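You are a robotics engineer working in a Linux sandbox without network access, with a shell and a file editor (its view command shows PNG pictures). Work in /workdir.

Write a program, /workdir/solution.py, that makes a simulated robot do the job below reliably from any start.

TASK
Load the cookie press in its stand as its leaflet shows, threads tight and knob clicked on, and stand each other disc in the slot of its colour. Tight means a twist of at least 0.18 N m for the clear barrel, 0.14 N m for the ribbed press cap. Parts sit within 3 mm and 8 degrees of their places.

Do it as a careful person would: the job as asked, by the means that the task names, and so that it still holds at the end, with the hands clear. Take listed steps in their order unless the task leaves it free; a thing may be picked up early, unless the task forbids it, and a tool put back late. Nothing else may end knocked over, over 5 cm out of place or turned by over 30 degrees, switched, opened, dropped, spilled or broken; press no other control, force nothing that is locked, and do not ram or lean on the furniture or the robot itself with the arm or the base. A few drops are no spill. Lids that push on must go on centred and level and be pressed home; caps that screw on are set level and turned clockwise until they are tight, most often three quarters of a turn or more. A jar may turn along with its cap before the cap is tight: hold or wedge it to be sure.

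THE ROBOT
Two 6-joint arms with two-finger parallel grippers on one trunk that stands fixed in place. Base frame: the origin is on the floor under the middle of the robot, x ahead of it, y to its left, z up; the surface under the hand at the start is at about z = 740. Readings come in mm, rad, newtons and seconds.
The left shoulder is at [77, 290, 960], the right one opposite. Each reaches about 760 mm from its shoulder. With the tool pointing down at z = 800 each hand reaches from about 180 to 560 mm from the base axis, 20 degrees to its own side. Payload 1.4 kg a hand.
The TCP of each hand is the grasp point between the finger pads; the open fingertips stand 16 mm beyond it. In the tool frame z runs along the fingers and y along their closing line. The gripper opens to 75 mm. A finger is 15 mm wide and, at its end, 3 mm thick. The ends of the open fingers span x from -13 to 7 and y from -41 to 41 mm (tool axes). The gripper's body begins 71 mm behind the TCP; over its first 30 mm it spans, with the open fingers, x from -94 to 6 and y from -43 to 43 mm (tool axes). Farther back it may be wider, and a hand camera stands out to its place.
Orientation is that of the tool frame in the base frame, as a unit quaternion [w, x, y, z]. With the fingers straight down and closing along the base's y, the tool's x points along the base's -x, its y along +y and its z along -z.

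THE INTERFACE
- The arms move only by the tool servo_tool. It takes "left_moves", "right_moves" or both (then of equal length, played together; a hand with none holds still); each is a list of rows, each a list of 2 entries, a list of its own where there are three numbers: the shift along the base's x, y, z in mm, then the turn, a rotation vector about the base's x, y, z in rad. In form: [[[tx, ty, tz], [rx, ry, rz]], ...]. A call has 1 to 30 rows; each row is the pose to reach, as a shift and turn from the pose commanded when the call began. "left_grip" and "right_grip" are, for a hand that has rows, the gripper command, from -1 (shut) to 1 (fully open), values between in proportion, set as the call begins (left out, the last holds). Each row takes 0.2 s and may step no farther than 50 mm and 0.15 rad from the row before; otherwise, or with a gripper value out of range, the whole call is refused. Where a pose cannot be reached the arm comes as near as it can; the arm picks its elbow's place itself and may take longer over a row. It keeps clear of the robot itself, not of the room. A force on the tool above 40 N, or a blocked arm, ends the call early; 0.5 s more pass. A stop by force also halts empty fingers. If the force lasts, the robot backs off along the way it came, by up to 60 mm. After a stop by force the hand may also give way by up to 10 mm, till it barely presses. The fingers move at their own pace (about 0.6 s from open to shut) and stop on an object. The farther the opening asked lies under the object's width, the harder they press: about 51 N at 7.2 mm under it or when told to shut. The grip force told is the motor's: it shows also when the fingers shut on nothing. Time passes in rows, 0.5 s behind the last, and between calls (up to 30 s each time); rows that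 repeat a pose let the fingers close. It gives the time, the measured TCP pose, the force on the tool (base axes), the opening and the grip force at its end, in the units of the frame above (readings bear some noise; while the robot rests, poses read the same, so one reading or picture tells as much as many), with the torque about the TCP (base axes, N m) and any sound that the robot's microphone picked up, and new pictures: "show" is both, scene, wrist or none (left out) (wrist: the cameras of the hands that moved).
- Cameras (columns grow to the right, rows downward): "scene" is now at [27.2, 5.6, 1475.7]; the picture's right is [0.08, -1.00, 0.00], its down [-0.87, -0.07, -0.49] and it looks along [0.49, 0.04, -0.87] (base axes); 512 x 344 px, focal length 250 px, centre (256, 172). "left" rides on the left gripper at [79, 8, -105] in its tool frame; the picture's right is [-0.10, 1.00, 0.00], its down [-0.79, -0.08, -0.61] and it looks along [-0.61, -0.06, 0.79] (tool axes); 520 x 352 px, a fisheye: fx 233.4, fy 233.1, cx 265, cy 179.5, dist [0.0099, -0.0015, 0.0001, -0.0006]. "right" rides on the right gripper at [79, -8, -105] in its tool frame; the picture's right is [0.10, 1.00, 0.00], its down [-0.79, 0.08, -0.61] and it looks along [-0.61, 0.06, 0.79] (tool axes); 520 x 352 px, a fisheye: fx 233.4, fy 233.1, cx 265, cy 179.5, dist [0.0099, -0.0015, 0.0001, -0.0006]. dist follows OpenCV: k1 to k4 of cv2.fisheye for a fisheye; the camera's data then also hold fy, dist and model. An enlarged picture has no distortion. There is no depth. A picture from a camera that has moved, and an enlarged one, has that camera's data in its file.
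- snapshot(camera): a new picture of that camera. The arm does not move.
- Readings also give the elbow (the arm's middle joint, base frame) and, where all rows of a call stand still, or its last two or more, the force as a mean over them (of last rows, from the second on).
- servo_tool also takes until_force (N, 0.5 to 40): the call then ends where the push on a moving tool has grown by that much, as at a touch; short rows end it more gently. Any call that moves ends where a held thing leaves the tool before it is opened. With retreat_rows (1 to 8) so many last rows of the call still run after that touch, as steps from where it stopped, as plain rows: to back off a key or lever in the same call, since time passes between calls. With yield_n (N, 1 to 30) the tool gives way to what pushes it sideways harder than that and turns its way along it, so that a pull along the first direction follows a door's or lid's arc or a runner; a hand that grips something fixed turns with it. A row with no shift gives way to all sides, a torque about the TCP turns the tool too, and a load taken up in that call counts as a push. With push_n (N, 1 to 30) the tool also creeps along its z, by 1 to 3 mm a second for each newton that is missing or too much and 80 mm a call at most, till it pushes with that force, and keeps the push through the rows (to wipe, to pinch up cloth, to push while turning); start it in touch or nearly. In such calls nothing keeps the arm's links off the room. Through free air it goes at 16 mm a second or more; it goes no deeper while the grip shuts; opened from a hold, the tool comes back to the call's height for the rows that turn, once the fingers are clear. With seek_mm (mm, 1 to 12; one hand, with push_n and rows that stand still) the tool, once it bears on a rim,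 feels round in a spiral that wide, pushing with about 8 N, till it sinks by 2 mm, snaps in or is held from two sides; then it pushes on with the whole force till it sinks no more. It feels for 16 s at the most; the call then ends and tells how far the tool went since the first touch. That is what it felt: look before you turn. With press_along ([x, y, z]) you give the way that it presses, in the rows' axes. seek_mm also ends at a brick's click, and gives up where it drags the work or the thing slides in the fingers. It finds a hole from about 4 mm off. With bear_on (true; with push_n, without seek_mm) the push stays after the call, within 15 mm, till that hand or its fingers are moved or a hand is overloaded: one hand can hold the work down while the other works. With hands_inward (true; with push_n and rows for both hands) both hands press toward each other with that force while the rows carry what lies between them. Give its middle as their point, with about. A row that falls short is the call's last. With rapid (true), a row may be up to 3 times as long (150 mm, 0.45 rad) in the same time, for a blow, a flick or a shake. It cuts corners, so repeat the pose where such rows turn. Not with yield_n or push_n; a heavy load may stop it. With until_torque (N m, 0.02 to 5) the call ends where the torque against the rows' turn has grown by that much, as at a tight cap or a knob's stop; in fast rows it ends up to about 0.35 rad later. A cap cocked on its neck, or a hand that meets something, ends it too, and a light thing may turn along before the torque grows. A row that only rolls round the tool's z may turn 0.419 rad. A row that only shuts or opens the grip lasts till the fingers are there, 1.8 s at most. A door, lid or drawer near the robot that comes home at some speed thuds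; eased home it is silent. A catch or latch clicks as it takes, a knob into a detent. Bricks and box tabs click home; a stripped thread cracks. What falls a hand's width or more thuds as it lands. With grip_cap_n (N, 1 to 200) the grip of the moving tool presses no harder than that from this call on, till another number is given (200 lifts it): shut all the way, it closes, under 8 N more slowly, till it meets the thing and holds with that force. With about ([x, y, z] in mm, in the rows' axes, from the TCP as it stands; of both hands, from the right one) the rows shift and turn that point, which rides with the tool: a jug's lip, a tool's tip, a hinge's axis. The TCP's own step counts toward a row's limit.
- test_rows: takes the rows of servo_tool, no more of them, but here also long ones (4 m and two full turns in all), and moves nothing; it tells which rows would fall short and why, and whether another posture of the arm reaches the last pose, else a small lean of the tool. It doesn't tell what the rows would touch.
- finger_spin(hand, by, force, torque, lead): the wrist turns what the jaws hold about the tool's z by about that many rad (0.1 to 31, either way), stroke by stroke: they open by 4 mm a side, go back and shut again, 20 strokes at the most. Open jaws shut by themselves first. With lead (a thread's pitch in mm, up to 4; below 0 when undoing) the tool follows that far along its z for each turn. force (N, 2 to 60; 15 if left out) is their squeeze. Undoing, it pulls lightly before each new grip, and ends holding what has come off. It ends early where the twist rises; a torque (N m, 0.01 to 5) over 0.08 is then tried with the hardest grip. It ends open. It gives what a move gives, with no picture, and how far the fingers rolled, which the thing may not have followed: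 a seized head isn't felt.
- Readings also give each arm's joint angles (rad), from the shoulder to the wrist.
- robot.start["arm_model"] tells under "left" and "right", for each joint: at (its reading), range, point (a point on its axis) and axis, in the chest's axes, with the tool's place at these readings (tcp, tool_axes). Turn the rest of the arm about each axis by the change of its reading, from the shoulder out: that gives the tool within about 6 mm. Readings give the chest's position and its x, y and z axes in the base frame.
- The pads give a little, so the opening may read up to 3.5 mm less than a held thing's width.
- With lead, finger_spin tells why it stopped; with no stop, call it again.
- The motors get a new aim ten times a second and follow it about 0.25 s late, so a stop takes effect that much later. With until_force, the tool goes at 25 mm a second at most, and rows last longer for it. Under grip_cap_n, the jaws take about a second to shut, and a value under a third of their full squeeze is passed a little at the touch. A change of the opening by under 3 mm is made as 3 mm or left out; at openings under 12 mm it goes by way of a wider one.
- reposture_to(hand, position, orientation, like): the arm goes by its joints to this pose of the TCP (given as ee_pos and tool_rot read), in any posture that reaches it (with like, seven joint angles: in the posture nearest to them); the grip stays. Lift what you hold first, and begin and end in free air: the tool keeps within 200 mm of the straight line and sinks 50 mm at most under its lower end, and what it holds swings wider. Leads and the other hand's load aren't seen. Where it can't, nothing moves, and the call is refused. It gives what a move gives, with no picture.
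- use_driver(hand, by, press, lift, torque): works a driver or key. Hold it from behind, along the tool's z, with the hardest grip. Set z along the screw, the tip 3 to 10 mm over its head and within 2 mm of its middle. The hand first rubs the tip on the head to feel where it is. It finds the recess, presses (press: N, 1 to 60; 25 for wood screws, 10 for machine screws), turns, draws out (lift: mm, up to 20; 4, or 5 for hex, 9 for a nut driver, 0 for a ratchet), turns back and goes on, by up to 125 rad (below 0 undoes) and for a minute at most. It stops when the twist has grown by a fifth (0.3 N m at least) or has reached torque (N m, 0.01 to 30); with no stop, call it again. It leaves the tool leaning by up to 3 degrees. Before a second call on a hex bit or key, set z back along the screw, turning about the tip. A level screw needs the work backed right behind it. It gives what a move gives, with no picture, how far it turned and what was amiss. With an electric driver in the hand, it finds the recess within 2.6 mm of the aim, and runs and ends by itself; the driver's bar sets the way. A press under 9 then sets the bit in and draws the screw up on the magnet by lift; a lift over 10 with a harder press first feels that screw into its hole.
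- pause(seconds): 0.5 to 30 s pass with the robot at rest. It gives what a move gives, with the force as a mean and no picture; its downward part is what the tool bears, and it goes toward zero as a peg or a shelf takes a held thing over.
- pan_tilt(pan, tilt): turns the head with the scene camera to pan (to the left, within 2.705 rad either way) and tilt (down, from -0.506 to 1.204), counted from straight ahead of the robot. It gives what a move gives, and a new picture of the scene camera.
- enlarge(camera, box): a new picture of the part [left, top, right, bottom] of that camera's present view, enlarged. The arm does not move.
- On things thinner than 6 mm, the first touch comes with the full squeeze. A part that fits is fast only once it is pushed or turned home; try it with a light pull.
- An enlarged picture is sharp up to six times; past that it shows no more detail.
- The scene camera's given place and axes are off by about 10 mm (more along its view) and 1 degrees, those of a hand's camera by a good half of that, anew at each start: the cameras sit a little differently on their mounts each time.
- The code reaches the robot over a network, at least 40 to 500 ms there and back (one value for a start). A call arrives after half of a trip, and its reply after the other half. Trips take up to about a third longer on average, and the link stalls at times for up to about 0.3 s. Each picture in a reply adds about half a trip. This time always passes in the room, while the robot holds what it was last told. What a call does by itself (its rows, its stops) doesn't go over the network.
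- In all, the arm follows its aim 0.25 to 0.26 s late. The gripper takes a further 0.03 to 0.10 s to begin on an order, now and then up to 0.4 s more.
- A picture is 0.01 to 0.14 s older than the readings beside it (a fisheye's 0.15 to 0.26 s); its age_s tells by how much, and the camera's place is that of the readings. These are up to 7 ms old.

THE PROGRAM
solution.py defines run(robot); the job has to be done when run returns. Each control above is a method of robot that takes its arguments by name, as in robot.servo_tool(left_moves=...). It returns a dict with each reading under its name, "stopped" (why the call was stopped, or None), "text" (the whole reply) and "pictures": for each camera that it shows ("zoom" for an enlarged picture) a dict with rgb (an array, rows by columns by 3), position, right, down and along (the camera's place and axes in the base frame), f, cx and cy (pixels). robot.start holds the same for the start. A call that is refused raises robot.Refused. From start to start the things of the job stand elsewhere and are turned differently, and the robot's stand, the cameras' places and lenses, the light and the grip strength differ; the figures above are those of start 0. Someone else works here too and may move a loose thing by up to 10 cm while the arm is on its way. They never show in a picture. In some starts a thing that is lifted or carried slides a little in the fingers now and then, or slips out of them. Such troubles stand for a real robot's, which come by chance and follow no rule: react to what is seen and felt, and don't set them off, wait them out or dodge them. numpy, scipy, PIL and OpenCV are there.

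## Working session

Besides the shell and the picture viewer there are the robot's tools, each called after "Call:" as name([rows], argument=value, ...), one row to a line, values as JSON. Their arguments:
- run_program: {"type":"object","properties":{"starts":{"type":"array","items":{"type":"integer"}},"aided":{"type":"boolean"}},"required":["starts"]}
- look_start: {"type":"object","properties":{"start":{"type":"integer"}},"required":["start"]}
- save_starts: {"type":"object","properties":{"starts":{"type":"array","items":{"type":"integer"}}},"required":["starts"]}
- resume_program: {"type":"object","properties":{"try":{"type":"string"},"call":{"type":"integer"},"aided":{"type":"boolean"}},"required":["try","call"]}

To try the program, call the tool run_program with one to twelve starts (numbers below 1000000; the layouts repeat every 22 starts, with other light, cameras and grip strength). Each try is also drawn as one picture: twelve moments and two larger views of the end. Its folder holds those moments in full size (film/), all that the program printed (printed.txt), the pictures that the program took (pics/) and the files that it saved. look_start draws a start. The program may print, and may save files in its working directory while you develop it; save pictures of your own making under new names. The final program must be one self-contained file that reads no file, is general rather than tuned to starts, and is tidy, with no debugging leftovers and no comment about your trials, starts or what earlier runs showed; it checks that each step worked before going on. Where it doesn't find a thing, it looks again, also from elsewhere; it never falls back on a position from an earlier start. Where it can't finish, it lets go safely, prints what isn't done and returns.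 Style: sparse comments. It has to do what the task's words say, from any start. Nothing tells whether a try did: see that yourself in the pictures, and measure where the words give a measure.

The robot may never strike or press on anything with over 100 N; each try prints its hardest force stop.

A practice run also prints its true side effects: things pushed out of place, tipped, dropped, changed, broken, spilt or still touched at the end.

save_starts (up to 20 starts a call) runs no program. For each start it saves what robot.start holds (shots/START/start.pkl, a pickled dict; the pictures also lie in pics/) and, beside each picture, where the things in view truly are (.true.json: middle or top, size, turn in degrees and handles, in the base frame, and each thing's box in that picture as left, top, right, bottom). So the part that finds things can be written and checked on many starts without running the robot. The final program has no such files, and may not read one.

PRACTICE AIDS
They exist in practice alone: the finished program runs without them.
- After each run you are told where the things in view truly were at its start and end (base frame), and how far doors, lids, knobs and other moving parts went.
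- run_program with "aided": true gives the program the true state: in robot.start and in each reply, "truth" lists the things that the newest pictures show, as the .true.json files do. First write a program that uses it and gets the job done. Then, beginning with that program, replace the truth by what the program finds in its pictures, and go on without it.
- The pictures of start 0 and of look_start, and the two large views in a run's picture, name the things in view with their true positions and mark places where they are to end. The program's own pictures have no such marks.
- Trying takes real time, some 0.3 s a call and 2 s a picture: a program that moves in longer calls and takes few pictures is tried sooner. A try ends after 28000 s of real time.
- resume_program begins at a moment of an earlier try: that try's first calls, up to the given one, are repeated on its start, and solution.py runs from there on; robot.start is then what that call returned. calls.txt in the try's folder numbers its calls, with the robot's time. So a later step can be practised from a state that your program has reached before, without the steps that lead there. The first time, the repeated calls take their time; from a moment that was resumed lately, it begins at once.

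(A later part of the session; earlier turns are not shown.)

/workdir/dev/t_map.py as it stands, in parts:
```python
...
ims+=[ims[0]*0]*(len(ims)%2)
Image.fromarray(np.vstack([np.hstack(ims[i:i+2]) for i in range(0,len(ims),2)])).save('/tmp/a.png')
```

View /workdir/runs/058_start333/film.png

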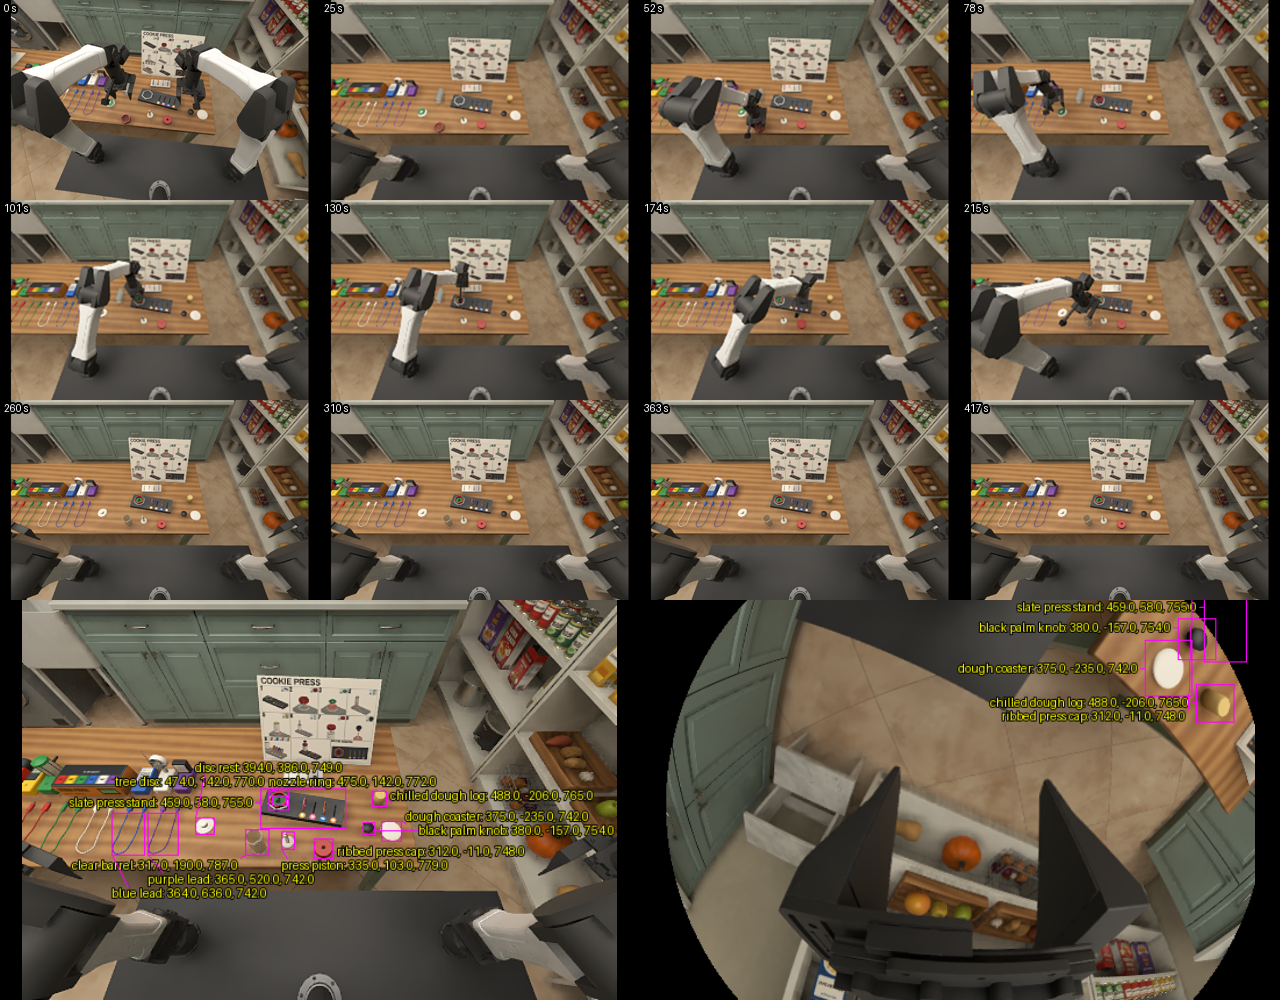

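```bash
cd /workdir; cat src/job.py
```

```text
from plan import *
from contextlib import suppress
from itertools import product


PADS = np.array([0.0, 0.0, 10.0])
# where to aim, try after try, about the middle of a seat
AIMS = np.vstack([np.zeros((3, 3)), 1.3 * spokes(3), np.zeros(3), 2.2 * spokes(5, 1)])


class Job:
    def __init__(self, robot):
        self.robot, self.belief = robot, Belief()
        self.world = World(self.belief)
        self.survey = Survey(robot, self.world)
        self.arms = [Arm(robot, side, self.belief) for side in ('left', 'right')]
        self.taken = None

    def note(self, *words, **things):
        pass

    # moving about

    def travel(self, arm, goal, opening=None):
        """Takes the arm to a pose, or to joint readings, around whatever stands in the way."""
        parking = goal.ndim == 1
        for other in self.arms:
            if other is not arm and not parking:
                self.park(other)
        arm.aim()
        points = self.world.obstacles(*(arm.load or ())[:1])
        stops = route(arm, goal if parking else arm.joints(goal)[0], max(arm.width, opening or 0), points, arm.load)
        if stops is None:
            raise Trouble('no free way for the arm')
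        arm.parked = False
        self.must(arm.swing(stops, grip=opening, hold=int(not parking)))

    def must(self, reply):
        if reply['stopped']:
            raise Trouble(reply['stopped'])
        return reply

    def park(self, arm):
        if not arm.parked:
            self.travel(arm, arm.aside)
            arm.parked = True

    def look_around(self):
        for arm in self.arms:
            self.park(arm)
        for pan in (0.0, 0.3, -0.3):
            self.survey.shoot(pan)
            if self.survey.read(*(arm.load[0] for arm in self.arms if arm.load)):
                self.note('survey', {p.name: p.T is not None and np.r_[p.centre(), np.degrees(np.arccos(p.T[2, 2].clip(-1, 1)))].round().astype(int).tolist() for p in self.world.parts.values() if not p.home and p not in self.world.pockets.values()})
                return
        raise Trouble('the stand is not in sight')

    def start(self):
        for arm in self.arms:
            found = arm.find_fingers()
            self.must(arm.swing([arm.aside]))
            arm.parked = True
            if not (found or arm.find_fingers()):
                raise Trouble(f'the {arm.side} camera does not show its fingers')
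        self.look_around()
        self.persist(self.calibrate)

    def calibrate(self, mishaps):
        """Each hand looks at the stand from two sides, which ties the arms and the head to it."""
        for arm in self.arms:
            for turn in (-40, 40):
                self.travel(arm, self.viewpoint(arm, turn + 8 * mishaps))
                view = arm.wide()
                self.see_stand(arm, view, radius=48 + 14 * mishaps)
            arm.palette = Palette(view, self.survey.palette)
        self.survey.bystanders = None
        return self.survey.read()

    def viewpoint(self, arm, turn):
        target = apply(self.belief.stand(), DECK * UP)
        d = target - SH[arm.side]
        yaw = np.degrees(np.arctan2(d[1], d[0])) + turn
        poses = [pose(target - R @ (arm.mount[:3, 3] + reach * ry(0.2) @ arm.mount[:3, 2]), R)
                 for reach in (290, 340, 400, 470) for tilt in (0, 15, 30) for R in (hand(yaw, tilt), hand(yaw - turn / 2, tilt))]
        points = self.world.obstacles()
        costs = [pose_cost(arm, lifted(T, -35), 75, points, 35) + 0.15 * i for i, T in enumerate(poses)]
        if not np.isfinite(min(costs)):
            raise Trouble('no place to look from')
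        return poses[int(np.argmin(costs))]

    # looking with the hand

    def blocks(self, arm, *leave):
        held = placed(arm.tool() @ arm.load[1], arm.load[0].cover) if arm.load and arm.load[0] not in leave else []
        near = [s for p in self.world.parts.values() if p.T is not None and p not in leave
                and np.linalg.norm(p.centre() - arm.tool()[:3, 3]) < 260 for s in placed(p.T, p.cover)]
        return arm.blocks() + held + near

    def around(self, seat):
        return apply(self.belief.stand(), spokes(8) * (42 if seat[2, 2] > 0.5 else 55) + seat[:3, 3] * [1, 1, 0] + 28 * UP)

    def see_stand(self, arm, view, radius=None):
        """Finds the stand, with the parts that sit fast in it, and so learns the arm's errors too."""
        self.belief.loosen_stand(0.3, 0.15)
        fast = [p for p in self.world.parts.values() if p.home and p.name in ('nozzle ring', 'clear barrel', 'press cap')]
        shape = Group([(self.survey.stand_shape, pose())] + [(p.shape, p.seat) for p in fast])
        blocks = self.blocks(arm, *fast)
        guess, others = self.belief.stand(), []
        for last in (False, True):
            prior, update = self.belief.sight(arm.camera, self.belief.stand, np.zeros((6, 6)))
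            fix = search(shape, view, guess, prior, blocks, radius, others)
            others = [fix.T]
            self.note('stand', fix=fix, shape=shape, view=view, blocks=blocks, was=guess, prior=prior, arm=arm)
            if fix.support > 0.6 or last:
                break
            self.belief.touched(arm.side)
            self.belief.loosen_stand(2, 1)
        if fix.support < 0.4 or fix.count < 20:
            raise Trouble('the stand is not where it was')
        update(fix)
        view.T = arm.camera()
        self.world.settle()

    def see_part(self, arm, part, unsure=7.0):
        """Finds a resting part from close by. It is taken to rest flat unless a leaning pose fits clearly better."""
        def attempt(guess, lean):
            lies = abs(guess[2, 2]) < 0.5
            others = swivelled(guess, part.centre(guess), (-8, 8) if unsure > 3 and (len(part.likes) == 6 or lies) else ())
            if lies and part.name == 'clear barrel':
                prior = spread(unsure, lean / 4, lean / 4, unsure)
                return search(barrel_outline(), view, guess, prior, blocks, others=others, rough=True), lambda fix: fix.T
            own = spread(unsure, 0.3 + lean / 4 + unsure / 10, lean, unsure)
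            prior, update = self.belief.sight(arm.camera, lambda x: guess, own)
            return search(part.shape, view, guess, prior, blocks, others=others), update

        def merit(found):
            return found[0].support - 0.08 * part.astray * max(self.world.misfit(part, found[0].T) - 4, 0)

        view = arm.close_up(np.vstack([apply(part.T, part.body) + 2.5 * unsure * u for u in spokes(4)]))
        blocks, guesses, part.rivals = arm.blocks() + self.world.screens(part), [part.T] + part.rivals, []
        if part.astray and unsure > 5 and part.name != 'clear barrel':
            guesses += [T for score, T in self.survey.stray_poses(part, view, arm.palette, part.centre()) if score > 0.8]
        lean = 5.0 if part.name == 'dough log' else max(part.height / 60, 0.3)
        fix, update = flat = max((attempt(guess, lean) for guess in guesses), key=merit)
        if unsure > 3 and (part.astray or fix.support < 0.5):
            if part.name == 'piston':
                guesses += [pose(T[:3, 3], rot(a * np.cross(T[:3, 2], UP)) @ T[:3, :3]) for T in guesses for a in (0.25, 0.5)]
            leaning = max((attempt(guess, 11) for guess in guesses), key=merit)
            self.note('leaning', merit(flat), merit(leaning), len(guesses))
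            if merit(leaning) > max(merit(flat) + 0.14, 0.5):
                fix, update = leaning
        self.note(part.name, fix=fix, shape=part.shape, view=view, blocks=blocks, was=part.T, arm=arm)
        if fix.support <= 0.3:
            if part.name in HUES:
                part.astray = part.disowned = False
            raise Trouble(f'the {part.name} is not where it was')
        part.T = update(fix)
        self.world.track_rest()

    def see_spare(self, arm, part):
        """Finds a disc by the holder that it stands in, and makes sure of its colour."""
        world, guess = self.world, self.world.holder
        view = arm.close_up(apply(guess, box((-105, 105), (-42, 42), (0, 50))))
        blocks = self.blocks(arm)
        prior, update = self.belief.sight(arm.camera, lambda x: guess, spread(12, 1, 0.2, 4))
        fix = search(self.survey.holder_shape, view, guess, prior, blocks, 20, [guess @ pose((x, 0, 0)) for x in (-36, 36)])
        self.note('holder', fix=fix, shape=self.survey.holder_shape, view=view, blocks=blocks, was=guess, prior=prior, arm=arm)
        if fix.support < 0.4:
            raise Trouble('the holder is not where it was')
        world.holder, world.holder_seen_close = update(fix), True
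        world.settle()
        view.T = arm.camera()
        hue = rim_hue(arm.palette, view, part.T)
        self.note('hue', hue)
        vivid = np.linalg.norm(hue) > 0.7
        if vivid and max(HUES, key=lambda name: hue @ HUES[name]) != part.name or part.astray and not vivid:
            inmates = list(world.pockets.values())
            for inmate in inmates:
                world.unseat(inmate)
            self.survey.fill_pockets(inmates, lambda T: rim_hue(arm.palette, view, T))
            part.astray = part.disowned = world.loose(part)
            raise Trouble(f'the {part.name} is not where it was')

    def examine(self, part):
        """Looks at a loose part from where nothing hides it, and tells the top of the lying barrel from its foot."""
        points, screens, looks = self.world.obstacles(), self.world.screens(part), []
        for arm, yaw, tilt in product(self.arms, range(-120, 121, 10), range(-12, 40, 12)):
            R = hand(yaw, tilt)
            sight = R @ ry(0.35) @ arm.mount[:3, 2]
            T = pose(part.centre() - R @ arm.mount[:3, 3] - 215 * sight, R)
            if not part.doubtful() or abs(sight @ part.T[:3, 2]) < 0.13:
                looks.append((pose_cost(arm, T, 75, points, 10) + 8 * unseen(arm, T, part, screens) + (tilt / 20)**2, arm, T))
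        cost, arm, T = min(looks, key=lambda look: look[0])
        if np.isfinite(cost):
            self.travel(arm, T, 75)
            self.see_part(arm, part)
        if np.isfinite(cost) and part.doubtful():
            score = uprightness(part, *(arm.close_up(apply(S, cylinder(24, -4, 12))) for S in (part.T, part.T @ part.flip)))
            self.note('ends', score, part.T[:3, 2])
            part.T = part.T @ part.flip if score < 0 else part.T
            part.ends_known, part.doubt = abs(score) >= part.doubt, max(part.doubt - 0.06, 0)
        part.examined = True

    def see_load(self, arm, view):
        """Finds how the part sits in the fingers."""
        part, H = arm.load
        T, blocks = arm.tool() @ H, arm.blocks()
        both = np.kron(np.eye(2), arm.tool()[:3, :3])
        tight = both @ np.diag(np.array([0.7, 0.4, 0.7, *np.radians([0.5, 0.8, 0.5])])**2) @ both.T
        fix = refine(part.shape, [view], T, tight, blocks, (2, 1.2, 0.8, 0.5, 0.5), plain=True)
        for drop, margin in ((0, 1.08), (9, 1.2), (18, 1.2)):
            S = lifted(T, -drop)
            free = search(part.shape, view, S, spread(3, 3, 3, 5), blocks, plain=True,
                          others=swivelled(S, S[:3, 3], (-6, 6) if len(part.likes) == 6 else ()))
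            if free.count > margin * fix.count + 2:
                self.note('slid', drop, fix.count, free.count)
                fix = free
        self.note('held ' + part.name, fix=fix, shape=part.shape, view=view, blocks=blocks, was=T)
        if fix.support > 0.35:
            arm.load = part, inv(arm.tool()) @ fix.T

    def inspect(self, arm, part, put_there=True):
        """Whether the part is down in the seat that it was last carried to."""
        slot = part.slot
        seat, part.seat = seat_of(self.world, part, slot)[0], None
        part.T = self.belief.stand() @ seat
        view = arm.close_up(np.vstack([apply(part.T, part.body), self.around(seat)]))
        self.see_stand(arm, view)
        T, part.T = self.belief.stand() @ seat, None
        blocks = arm.blocks() + placed(self.belief.stand(), self.survey.stand_shape.solids)
        blocks += [s for p in self.world.parts.values() if p.seat is not None for s in placed(p.T, p.shape.solids)]
        fix = search(part.shape, view, T, spread(1.5, 4, 4, 3), blocks)
        self.note('seated ' + part.name, fix=fix, shape=part.shape, view=view, blocks=blocks, was=T, arm=arm)
        found, high = fix.T, fix.support > (0.3 if part.name == 'nozzle ring' else 0.5) and between(T, fix.T)[2] > 2.8
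        if part.name == 'tree disc':
            found = disc_on_ring(arm.palette, view, T, arm.blocks())
            there = found is not None
            high = there and between(T, found)[2] > 13
            self.note('on ring', there and (inv(T) @ found)[:3, 2:])
        elif part.name in HUES:
            there = suits(part.name, rim_hue(arm.palette, view, T)) and (put_there or fix.support > 0.45)
        elif part.name == 'dough log':
            there = dough_in_barrel(arm.palette, view, T, put_there)
        else:
            there = fix.support > (0.3 if put_there else 0.5)
        if there:
            part.seat = inv(self.belief.stand()) @ found if high else seat
            part.home = not high and slot is None and part.name not in FASTENED
            if part.name in HUES:
                self.world.lodgers[self.world.slots[part.name] if slot is None else slot] = part
        part.astray |= not there
        self.world.settle()
        return there and not high

    def hunt(self, part):
        """Looks with the hands for a part that the head doesn't see: in its seat, and all around."""
        part.astray = part.disowned = True
        for arm, turn in product(self.arms, (-40, 40)):
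            self.travel(arm, self.viewpoint(arm, turn), 75)
            if part.sent:
                self.inspect(arm, part, put_there=False)
            if part.T is None:
                self.survey.seek(part, [arm.wide()], arm.close_up, arm.palette)
            if part.T is not None:
                return
        part.disowned, part.hunts = False, part.hunts + 1
        raise Trouble(f'the {part.name} is not in sight')

    # taking and leaving

    def touch_down(self, arm, tool, middle, look):
        """Sets the fingertips down beside a disc that lies flat."""
        for again in range(4):
            if again:
                self.must(arm.go(lifted(tool(), 24)))
            self.must(arm.go(arm.poised(tool(), 10), step=7, hold=2))
            look(1.5)
            arm.trim(middle, apply(tool(), middle), 0.7, 6, dipping=True)
            self.must(arm.dip(middle, apply(tool(), middle)[2] - 3))
            self.belief.touched(arm.side)
            off = apply(arm.tool(), middle) - apply(tool(), middle)
            self.note('touched', off, arm.reply[arm.side + '_force'])
            if np.linalg.norm(off[:2]) < 2 + 0.5 * again and off[2] < 1.5 + 0.3 * again:
                return

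    def grasp(self, part, option):
        """Shuts the fingers on a resting part; gives up early if it lies otherwise than the plan took it to."""
< truncated lines 288-373 >
....like @ inv(arm.load[1]), h)

        self.travel(arm, tool(25))
        self.see_load(arm, arm.close_up(apply(arm.tool() @ arm.load[1], part.body)))
        self.must(arm.go(tool(7), hold=1))
        if between(tool(7), arm.tool())[2] < 5:
            self.must(arm.go(tool(-3), step=3, hold=1, free=False))
        self.note('set down', between(tool(0), arm.tool()))
        self.let_go(arm, option.grip, 20)
        part.T = pose((part.centre() - part.centre(T)) * [1, 1, 0]) @ T

    def insert(self, option, slot):
        """Brings the held part into its seat, as far as it goes with a push. False if it doesn't go in."""
        arm, part = option.arm, option.arm.load[0]
        seat, entry = seat_of(self.world, part, slot)
        short = SHORT.get(part.name, 0)

        def tool(h):
            return lifted(self.belief.stand() @ seat @ option.like @ inv(arm.load[1]), h)

        def look():
            view = arm.close_up(np.vstack([self.around(seat), apply(arm.tool() @ arm.load[1], part.body)]))
            if option.grip.kind != 'faces':
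                self.see_load(arm, view)
            self.see_stand(arm, view)

        def gap():
            return apply(arm.tool(), foot())[2] - apply(tool(0), foot())[2]

        def foot():
            body = apply(arm.tool() @ arm.load[1], part.body)
            return apply(inv(arm.tool()), body[body[:, 2] < body[:, 2].min() + 3].mean(0))

        self.travel(arm, tool(entry + 28))
        look()
        misses = [np.zeros(3)]
        for shift in AIMS * (0.5 if part.name == 'nozzle ring' else 1):
            self.must(arm.go(arm.poised(tool(entry), 8), step=7, hold=2))
            if gap() > entry + 16:
                return False
            look()
            aim = apply(tool(entry), foot()) + shift - np.mean(misses, 0)
            arm.trim(foot(), aim, 0.5, 6, dipping=True)
            self.note('poised', between(tool(entry), arm.tool()))
            self.must(arm.dip(foot(), aim[2] - (3 if entry - short < 3 else 8)))
            misses.append(np.clip(apply(arm.tool_at(arm.dipped(foot(), aim[2])), foot()) - aim, -3, 3) * [1, 1, 0])
            self.note('miss', misses[-1])
            self.note('dipped', between(tool(entry), arm.tool()), arm.reply[arm.side + '_force'])
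            self.belief.touched(arm.side)
            if entry - short < 3 or gap() < entry - (3.6 if part.name in TWIST else 2.2):
                break
            self.must(arm.go(tool(entry + 24)))
        else:
            return False
        if part.name == 'tree disc':
            look()
            arm.trim(foot(), apply(tool(short), foot()), 0.4, 8)
            self.note('trimmed', between(tool(short), arm.tool()), arm.reply[arm.side + '_force'])
        else:
            self.must(arm.go(tool(short), step=6, hold=1, free=False))
            self.note('down', between(tool(short), arm.tool()), arm.reply[arm.side + '_force'], sounds(arm.reply))
            if short and np.linalg.norm(between(tool(short), arm.tool())[:3]) > 6.5:
                self.must(arm.go(lifted(arm.tool(), 10), tool(entry + 10), step=7))
                return False
        if part.name not in SHORT:
            self.must(arm.follow([arm.joints(tool(max(gap() - 3, 0)))[0]] * 2, press=(0, 3), hold=2))
            self.note('pressed', between(tool(short), arm.tool()), arm.reply[arm.side + '_force'], sounds(arm.reply))
        part.seat = seat
        return True

    def click(self, option, part):
        """Pushes the knob on, harder and harder, till it is heard to snap or bears more than a loose one could."""
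        arm = option.arm
        q = arm.joints(self.belief.stand() @ part.seat @ option.like @ inv(arm.load[1]))[0]
        for force in (6, 11, 15, 18, 22, 26, 31):
            reply = arm.follow([q] * 2, press=(force - 3, force), hold=2)
            self.note('pressed', force, between(arm.tool_at(q), arm.tool()), arm.reply[arm.side + '_force'], sounds(reply), reply['stopped'])
            if 'snap' in reply['text']:
                return True
        return reply[arm.side + '_force'][2] > 27

    def twist(self, arm, axis, wanted):
        """Winds the wrist up against the thread; whether it bore this twist over the joints' friction."""
        before, start = arm.tool(), arm.aim()
        about = apply(arm.read @ inv(before), axis)
        for angle in np.arange(0.05, 0.24, 0.02):
            reply = self.must(arm.send([pose(about, rot(-angle * arm.to_read(UP))) @ pose(-about) @ start] * 3))
            lever = (arm.tool()[:3, 3] - axis) / 1000
            torque = (reply[arm.side + '_wrist_torque'] + np.cross(lever, reply[arm.side + '_force']))[2] - 0.12
            self.note('twist', angle, torque, between(before, arm.tool()))
            if torque >= wanted:
                return True
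        return False

    def screw(self, option, part, degrees):
        """Turns the part stroke by stroke, clockwise or, below zero, back. True if it came tight."""
        arm, grip, H = option.arm, option.grip, option.arm.load[1]
        T = self.belief.stand() @ part.seat @ option.like
        first, last = stroke_range(arm, grip, lifted(T, 11), self.world.obstacles(part))[::int(np.sign(degrees))]
        self.note('strokes', first, last)

        def state():
            now = inv(T) @ arm.tool() @ H
            return np.degrees(np.arctan2(now[1, 0], now[0, 0])) * T[2, 2], now[2, 3] * T[2, 2], np.hypot(*now[:2, 3])

        def turn(to, step, h):
            angles = np.linspace(state()[0], to, int(abs(to - state()[0]) / step) + 2)[1:]
            return [arm.joints(lifted(S @ inv(H), h))[0] for S in swivelled(T, T[:3, 3], angles)]

        turned, height = 0, state()[1]
        for _ in range(40):
            start, h, _ = state()
            reply = arm.follow(turn(last, 6.5, h), **(dict(press=4, until_torque=0.25) if degrees > 0 else {}))
            self.note('stroke', between(T, arm.tool() @ H), reply['stopped'], 100 * np.array(reply[arm.side + '_wrist_torque']), reply[arm.side + '_force'], sounds(reply))
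            if degrees > 0 and not turned and (state()[1] > 8.5 or state()[2] > 6.5):
                self.lift(arm)
                raise Trouble(f'the {part.name} rides on the rim')
            tight = degrees > 0 and reply['stopped'] and self.twist(arm, T[:3, 3], TWIST[part.name] + 0.18)
            turned += abs(state()[0] - start)
            if tight or turned > abs(degrees):
                return bool(tight)
            if abs(state()[0] - last) < 15:
                arm.send([fk(arm.side, arm.q)[0]] * 2, grip=opening_for(grip) - 6, grip_cap_n=200)
                H = inv(grip.G)
                arm.load = part, H
                self.must(arm.follow(turn(first, 7.8, max(height - np.sign(degrees) * PITCH * turned / 360, 0))))
                arm.grip(0, grip_cap_n=part.force)
            if not grip.holds(arm.width):
                break
        return False

    def fasten(self, option):
        """Screws or clicks the part that is held in its seat, lets it go and checks on it."""
        arm, part = option.arm, option.arm.load[0]
        fast = self.screw(option, part, 1350) if part.name in TWIST else part.name != 'palm knob' or self.click(option, part)
        if part.name in TWIST and not fast and option.grip.holds(arm.width):
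            self.lift(arm)
            if part.name == 'clear barrel':
                arm.load, part.ends_known = (part, arm.load[1] @ part.flip), True
                self.taken.grip = min(part.grips, key=lambda g: np.abs(g.G - part.flip @ option.grip.G).max())
            raise Trouble(f'the thread of the {part.name} does not take')
        self.let_go(arm, option.grip, 20, part.name in SHORT)
        if not self.inspect(arm, part):
            part.cocked = part.name in TWIST and part.seat is not None
            raise Trouble(f'the {part.name} is not down in its seat')
        if not fast:
            raise Trouble(f'the {part.name} is not fast')
        part.home = part.slot is None

    # the job

    def back_off(self, arm):
        arm.go(lifted(arm.tool(), 25), hold=3, free=False)

    def recover(self):
        """Gets the hands clear after a mishap, and finds out afresh where everything is."""
        for arm in self.arms:
            part = arm.load and arm.load[0]
            if part and part.seat is not None:
                self.let_go(arm, self.taken.grip, 20)
            elif not arm.parked:
                self.back_off(arm)
            if arm.load and not self.taken.grip.holds(arm.width):
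                seat = self.belief.stand() @ seat_of(self.world, part, part.slot)[0]
                near = part.sent and np.linalg.norm(between(seat, arm.tool() @ arm.load[1])[:2]) < 60
                arm.load, part.astray = None, True
                arm.grip(75, grip_cap_n=200)
                if near:
                    self.inspect(arm, part, put_there=False)
        self.world.settle()
        self.look_around()

    def carry(self, part, aside):
        """Takes a part one stage nearer to its place, or aside. True if it was carried anywhere."""
        arm = next((a for a in self.arms if a.load), None)
        if arm is None and part.T is None:
            return self.hunt(part)
        if arm is None and self.world.loose(part) and not part.examined and (part.astray or part.doubtful()):
            self.examine(part)
        if arm is None and not aside and part.name in STACK and (others := in_the_way(self.world, self.arms, part)):
            return self.place(others[0], aside=True)
        move = plan_move(self.world, self.arms, part, arm and {(arm, self.taken.grip): self.taken}, aside)
        if not np.isfinite(move.cost):
            raise Trouble(f'no way to take the {part.name} to its place')
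        self.note('plan', part.name, move.take.arm.side, move.take.grip.kind, move.take.grip.tilt, move.take.cost, move.leave.cost,
                  move.slot, None if move.spot is None else move.spot[:3, 2:])
        if arm is None and not self.grasp(part, move.take):
            return False
        part.slot, part.sent = move.slot, move.spot is None
        if part.name in FASTENED and part.seat is not None:
            part.seat = seat_of(self.world, part)[0]
            if not part.cocked:
                return self.fasten(move.take)
            self.screw(move.take, part, -1000)
            part.cocked = False
        if arm is None:
            self.lift(move.take.arm)
        if move.spot is not None:
            self.set_down(move.leave, move.spot)
        elif self.insert(move.leave, move.slot):
            self.fasten(move.leave)
        else:
            self.back_off(move.leave.arm)
            if part.name in STACK:
                self.carry(part, aside=True)
            raise Trouble(f'the {part.name} does not go in')
        return True

    def persist(self, step):
        """Repeats a step till it tells that it is done, and recovers after each mishap."""
        mishaps, shaken = 0, False
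        for _ in range(32):
            try:
                if shaken:
                    self.recover()
                shaken = False
                if step(mishaps):
                    return
            except (Trouble, self.robot.Refused) as why:
                self.note('TROUBLE', why)
                mishaps, shaken = mishaps + 1, True
                if mishaps > 7:
                    raise
        raise Trouble('the work does not get on')

    def place(self, part, aside=False):
        def step(mishaps):
            self.save(part.name)
            part.astray |= mishaps > 1
            return part.home or aside and part in self.world.lodgers.values() or self.carry(part, aside) and aside

        self.persist(step)

    def free_spares(self):
        """Spare discs that the press would hem in are taken out beforehand, and wait in the slots of others."""
        world = self.world
        for _ in HUES:
            hindered = {p: hindrance(world, self.arms, p) for p in world.pockets.values()}
            spare = max(hindered, key=hindered.get, default=None)
            if spare is None or hindered[spare] < (3 if other_slots(world, spare) else 9):
                return
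            self.place(spare, aside=True)
            if spare.astray and spare.seat is None and plan_move(world, self.arms, spare, aside=True).slot is not None:
                self.place(spare, aside=True)

    def urgency(self, spare):
        """First go the discs that need a free slot on their way, then those that wait in the slot of another."""
        move = Move({}, {}) if spare.T is None else plan_move(self.world, self.arms, spare)
        return np.isfinite(move.cost) * (1 + 2 * (move.slot is not None) + (spare.seat is not None))

    def work(self):
        world = self.world
        spares = [world.parts[name] for name in HUES]
        for part in map(world.parts.get, STACK):
            if part.name == 'clear barrel' and not part.home:
                self.free_spares()
            self.place(part)
        while spares := [p for p in spares if not p.home]:
            self.place(max((p for p in spares if world.slots[p.name] not in world.lodgers), key=self.urgency))
        for arm in self.arms:
            self.park(arm)

    def put_down(self, arm):
        """Leaves the held part on the table, however it lies in the fingers."""
        part, H = arm.load
        points, poses = self.world.obstacles(), []
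        for spot, yaw, tilt in product(free_spots(self.world, self.arms, part, 50), range(-90, 91, 30), (0, 20, 40)):
            R = hand(yaw, tilt)
            body = apply(pose(R=R) @ H, part.body)
            poses.append(pose(spot - [*body.mean(0)[:2], min(body[:, 2].min(), -20) - 12], R))
        self.travel(arm, min(poses, key=lambda T: pose_cost(arm, T, 75, points, 30)))
        arm.go(lifted(arm.tool(), -14), step=4, free=False)

    def give_up(self):
        """Puts down what is held and takes the hands away."""
        for arm in self.arms:
            with suppress(Exception):
                if arm.load and arm.load[0].seat is None and self.taken.grip.holds(arm.width):
                    self.carry(arm.load[0], aside=True)
            with suppress(Exception):
                if arm.load and arm.load[0].seat is None and self.taken.grip.holds(arm.width):
                    self.put_down(arm)
                if arm.load:
                    self.let_go(arm, self.taken.grip, 30)
            with suppress(Exception):
                if not arm.parked:
                    self.back_off(arm)
                self.park(arm)


def run(robot):
    job = Job(robot)
    try:
        job.start()
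        job.work()
    except Exception as why:
        job.give_up()
        print(f'Stopped: {why}. Not done:', ', '.join(p.name for p in job.world.parts.values() if not p.home) or 'nothing')


def sounds(reply):
    return [l for l in reply['text'].split('\n') if not l.startswith(('left', 'right', 'time', 'chest', 'head pan', 'stopped'))]
```

```bash
cd /workdir; . dev/env; cat > /tmp/m.py <<'E'
import sys, cv2, numpy as np
d=sys.argv[1]; ims=[]
for n in sys.argv[2:]:
    import glob
    f=glob.glob(f'{d}/pics/{n}_*.png')[0]
    im=cv2.imread(f); s=320/max(im.shape[:2]); im=cv2.resize(im,None,fx=s,fy=s)
    c=np.zeros((320,320,3),np.uint8); c[:im.shape[0],:im.shape[1]]=im
    cv2.putText(c,n,(3,14),0,.5,(0,255,255),1); ims.append(c)
while len(ims)%4: ims.append(ims[0]*0)
cv2.imwrite('/tmp/a.png',np.vstack([np.hstack(ims[i:i+4]) for i in range(0,len(ims),4)]))
E
python3 /tmp/m.py runs/058_start333 152 154 156 157 159 167 176 188 190 191 192 193 196 208 219 232; ls dev; sed -n 286,376p src/job.py
```

```text
__pycache__
b1.py
b2.py
b3.py
backlash.py
brief.py
build.py
bundle.py
dahl.py
devjob.py
env
err.py
events.py
fing.py
fric.py
fric2.py
joints.py
kin0.py
lagfit.py
layouts.py
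mont.py
path.py
pl0.py
reach.py
rec.py
rect.py
refit.py
slides.py
sol_bias.py
sol_drop.py
sol_main.py
sol_ring.py
sol_slip.py
sol_slip2.py
sol_tamp.py
solution_045.py
solution_051.py
solution_058.py
standfit.py
stiff.py
sub.py
sv0.py
sv1.py
sv2.py
sv3.py
sv4.py
synth.py
t_absent.py
t_astray.py
t_astray3.py
t_astray_set.py
t_body.py
t_fallplan.py
t_fingers.py
t_first.py
t_load.py
t_map.py
t_one.py
t_plans.py
t_pocket.py
t_rim.py
t_seek.py
t_seek2.py
t_tone.py
t_x.py
t_zooms.py
tr.py
truth.py
truth_0.json
truth_1.json
truth_10.json
truth_11.json
truth_12.json
truth_13.json
truth_14.json
truth_15.json
truth_16.json
truth_17.json
truth_18.json
truth_19.json
truth_2.json
truth_20.json
truth_21.json
truth_3.json
truth_4.json
truth_5.json
truth_6.json
truth_7.json
truth_8.json
truth_9.json
tw.py
x0.py
x1.py
    def grasp(self, part, option):
        """Shuts the fingers on a resting part; gives up early if it lies otherwise than the plan took it to."""
        arm, grip = option.arm, option.grip

        def tool():
            return part.T @ option.like @ grip.G

        def look(unsure):
            if unseen(arm, arm.tool(), part, self.world.screens(part)) < 0.6:
                self.see_part(arm, part, unsure)
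            elif unsure > 3:
                with suppress(Trouble):
                    self.see_stand(arm, arm.wide())

        planned, rise = tool(), rise_over(part, part.T, tool())
        blind = unseen(arm, lifted(planned, rise), part, self.world.screens(part)) > 0.4
        if blind and self.world.loose(part) and not part.examined:
            self.examine(part)
            return False
        self.travel(arm, lifted(planned, rise), opening_for(grip))
        if part.seat is not None:
            self.see_stand(arm, arm.close_up(self.around(part.seat)))
        elif part in self.world.pockets.values():
            self.see_spare(arm, part)
        else:
            look(3.5 if part.examined else 7.0)
        if np.linalg.norm(between(planned, tool()) * [1, 1, 1, 80, 80, 80]) > 16:
            return False
        grip.failures += part.astray
        thin = part.height < 5 and grip.kind == 'above' and (part.seat is None or part.name == 'tree disc')
        if thin and part.seat is None and part.T[2, 2]**2 > 0.99 and not self.world.on_rest(part):
            self.touch_down(arm, tool, apply(inv(grip.G), 1.5 * UP), look)
        else:
            self.must(arm.go(lifted(tool(), rise - 16), step=9, hold=1))
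            arm.trim(PADS, apply(tool(), PADS), 2, 3)
            self.must(arm.go(tool(), step=7, hold=2))
            if thin:
                look(1.0)
            for again in range(4):
                if again and between(tool(), arm.tool())[2] > 9:
                    grip.failures += 1
                    raise Trouble(f'the hand does not get down to the {part.name}')
                if abs(between(tool(), arm.tool())[2]) > (0.9 if thin else 2):
                    self.must(arm.go(lifted(tool(), 12), hold=1))
                    self.must(arm.go(tool(), step=5, hold=2))
            arm.relax()
            arm.trim(PADS, apply(tool(), PADS), 1.2, 4)
            if thin and between(tool(), arm.tool())[2] > 1.5:
                arm.dip(PADS, apply(tool(), PADS)[2])
        self.note('at grasp', between(tool(), arm.tool()))
        arm.grip(0, grip_cap_n=part.force)
        self.note('gripped', arm.width, arm.reply[arm.side + '_grasp_force'], between(tool(), arm.tool()))
        if not grip.holds(arm.width):
            arm.grip(opening_for(grip), grip_cap_n=200)
            part.disowned = True
            if part in self.world.pockets.values():
                self.world.unseat(part)
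            raise Trouble(f'the fingers missed the {part.name}')
        grip.failures = 0
        centre = pose(grip.G[:3, 3] * [0, 0, 1] if grip.kind != 'faces' else grip.G[:3, 3])
        wanted = inv(grip.G) @ centre
        off = between(wanted, inv(arm.tool()) @ part.T @ option.like @ centre) * [1, 0, 1, 0, 1, 0]
        arm.load, self.taken = (part, nudge(wanted, off) @ inv(centre)), option
        return True

    def lift(self, arm):
        part, H = arm.load
        rise = rise_over(part, arm.tool() @ H, arm.tool())
        if part.seat is not None:
            rise = max(rise, seat_of(self.world, part)[1] + 10)
        self.world.unseat(part)
        self.belief.touched(arm.side)
        self.must(arm.go(lifted(arm.tool(), 8), lifted(arm.tool(), rise + 4), step=14))

    def let_go(self, arm, grip, rise, hold_still=False):
        part, H = arm.load
        part.T, part.examined, arm.load = arm.tool() @ H, False, None
        if not hold_still:
            self.must(arm.relax())
        self.must(arm.grip(opening_for(grip), grip_cap_n=200))
        self.must(arm.go(lifted(arm.tool(), max(rise, rise_over(part, part.T, arm.tool()))), hold=1))
        self.belief.touched(arm.side)

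    def set_down(self, option, T):
        arm, part = option.arm, option.arm.load[0]

        def tool(h):
            return lifted(T @ option.like @ inv(arm.load[1]), h)

        self.travel(arm, tool(25))
        self.see_load(arm, arm.close_up(apply(arm.tool() @ arm.load[1], part.body)))
```

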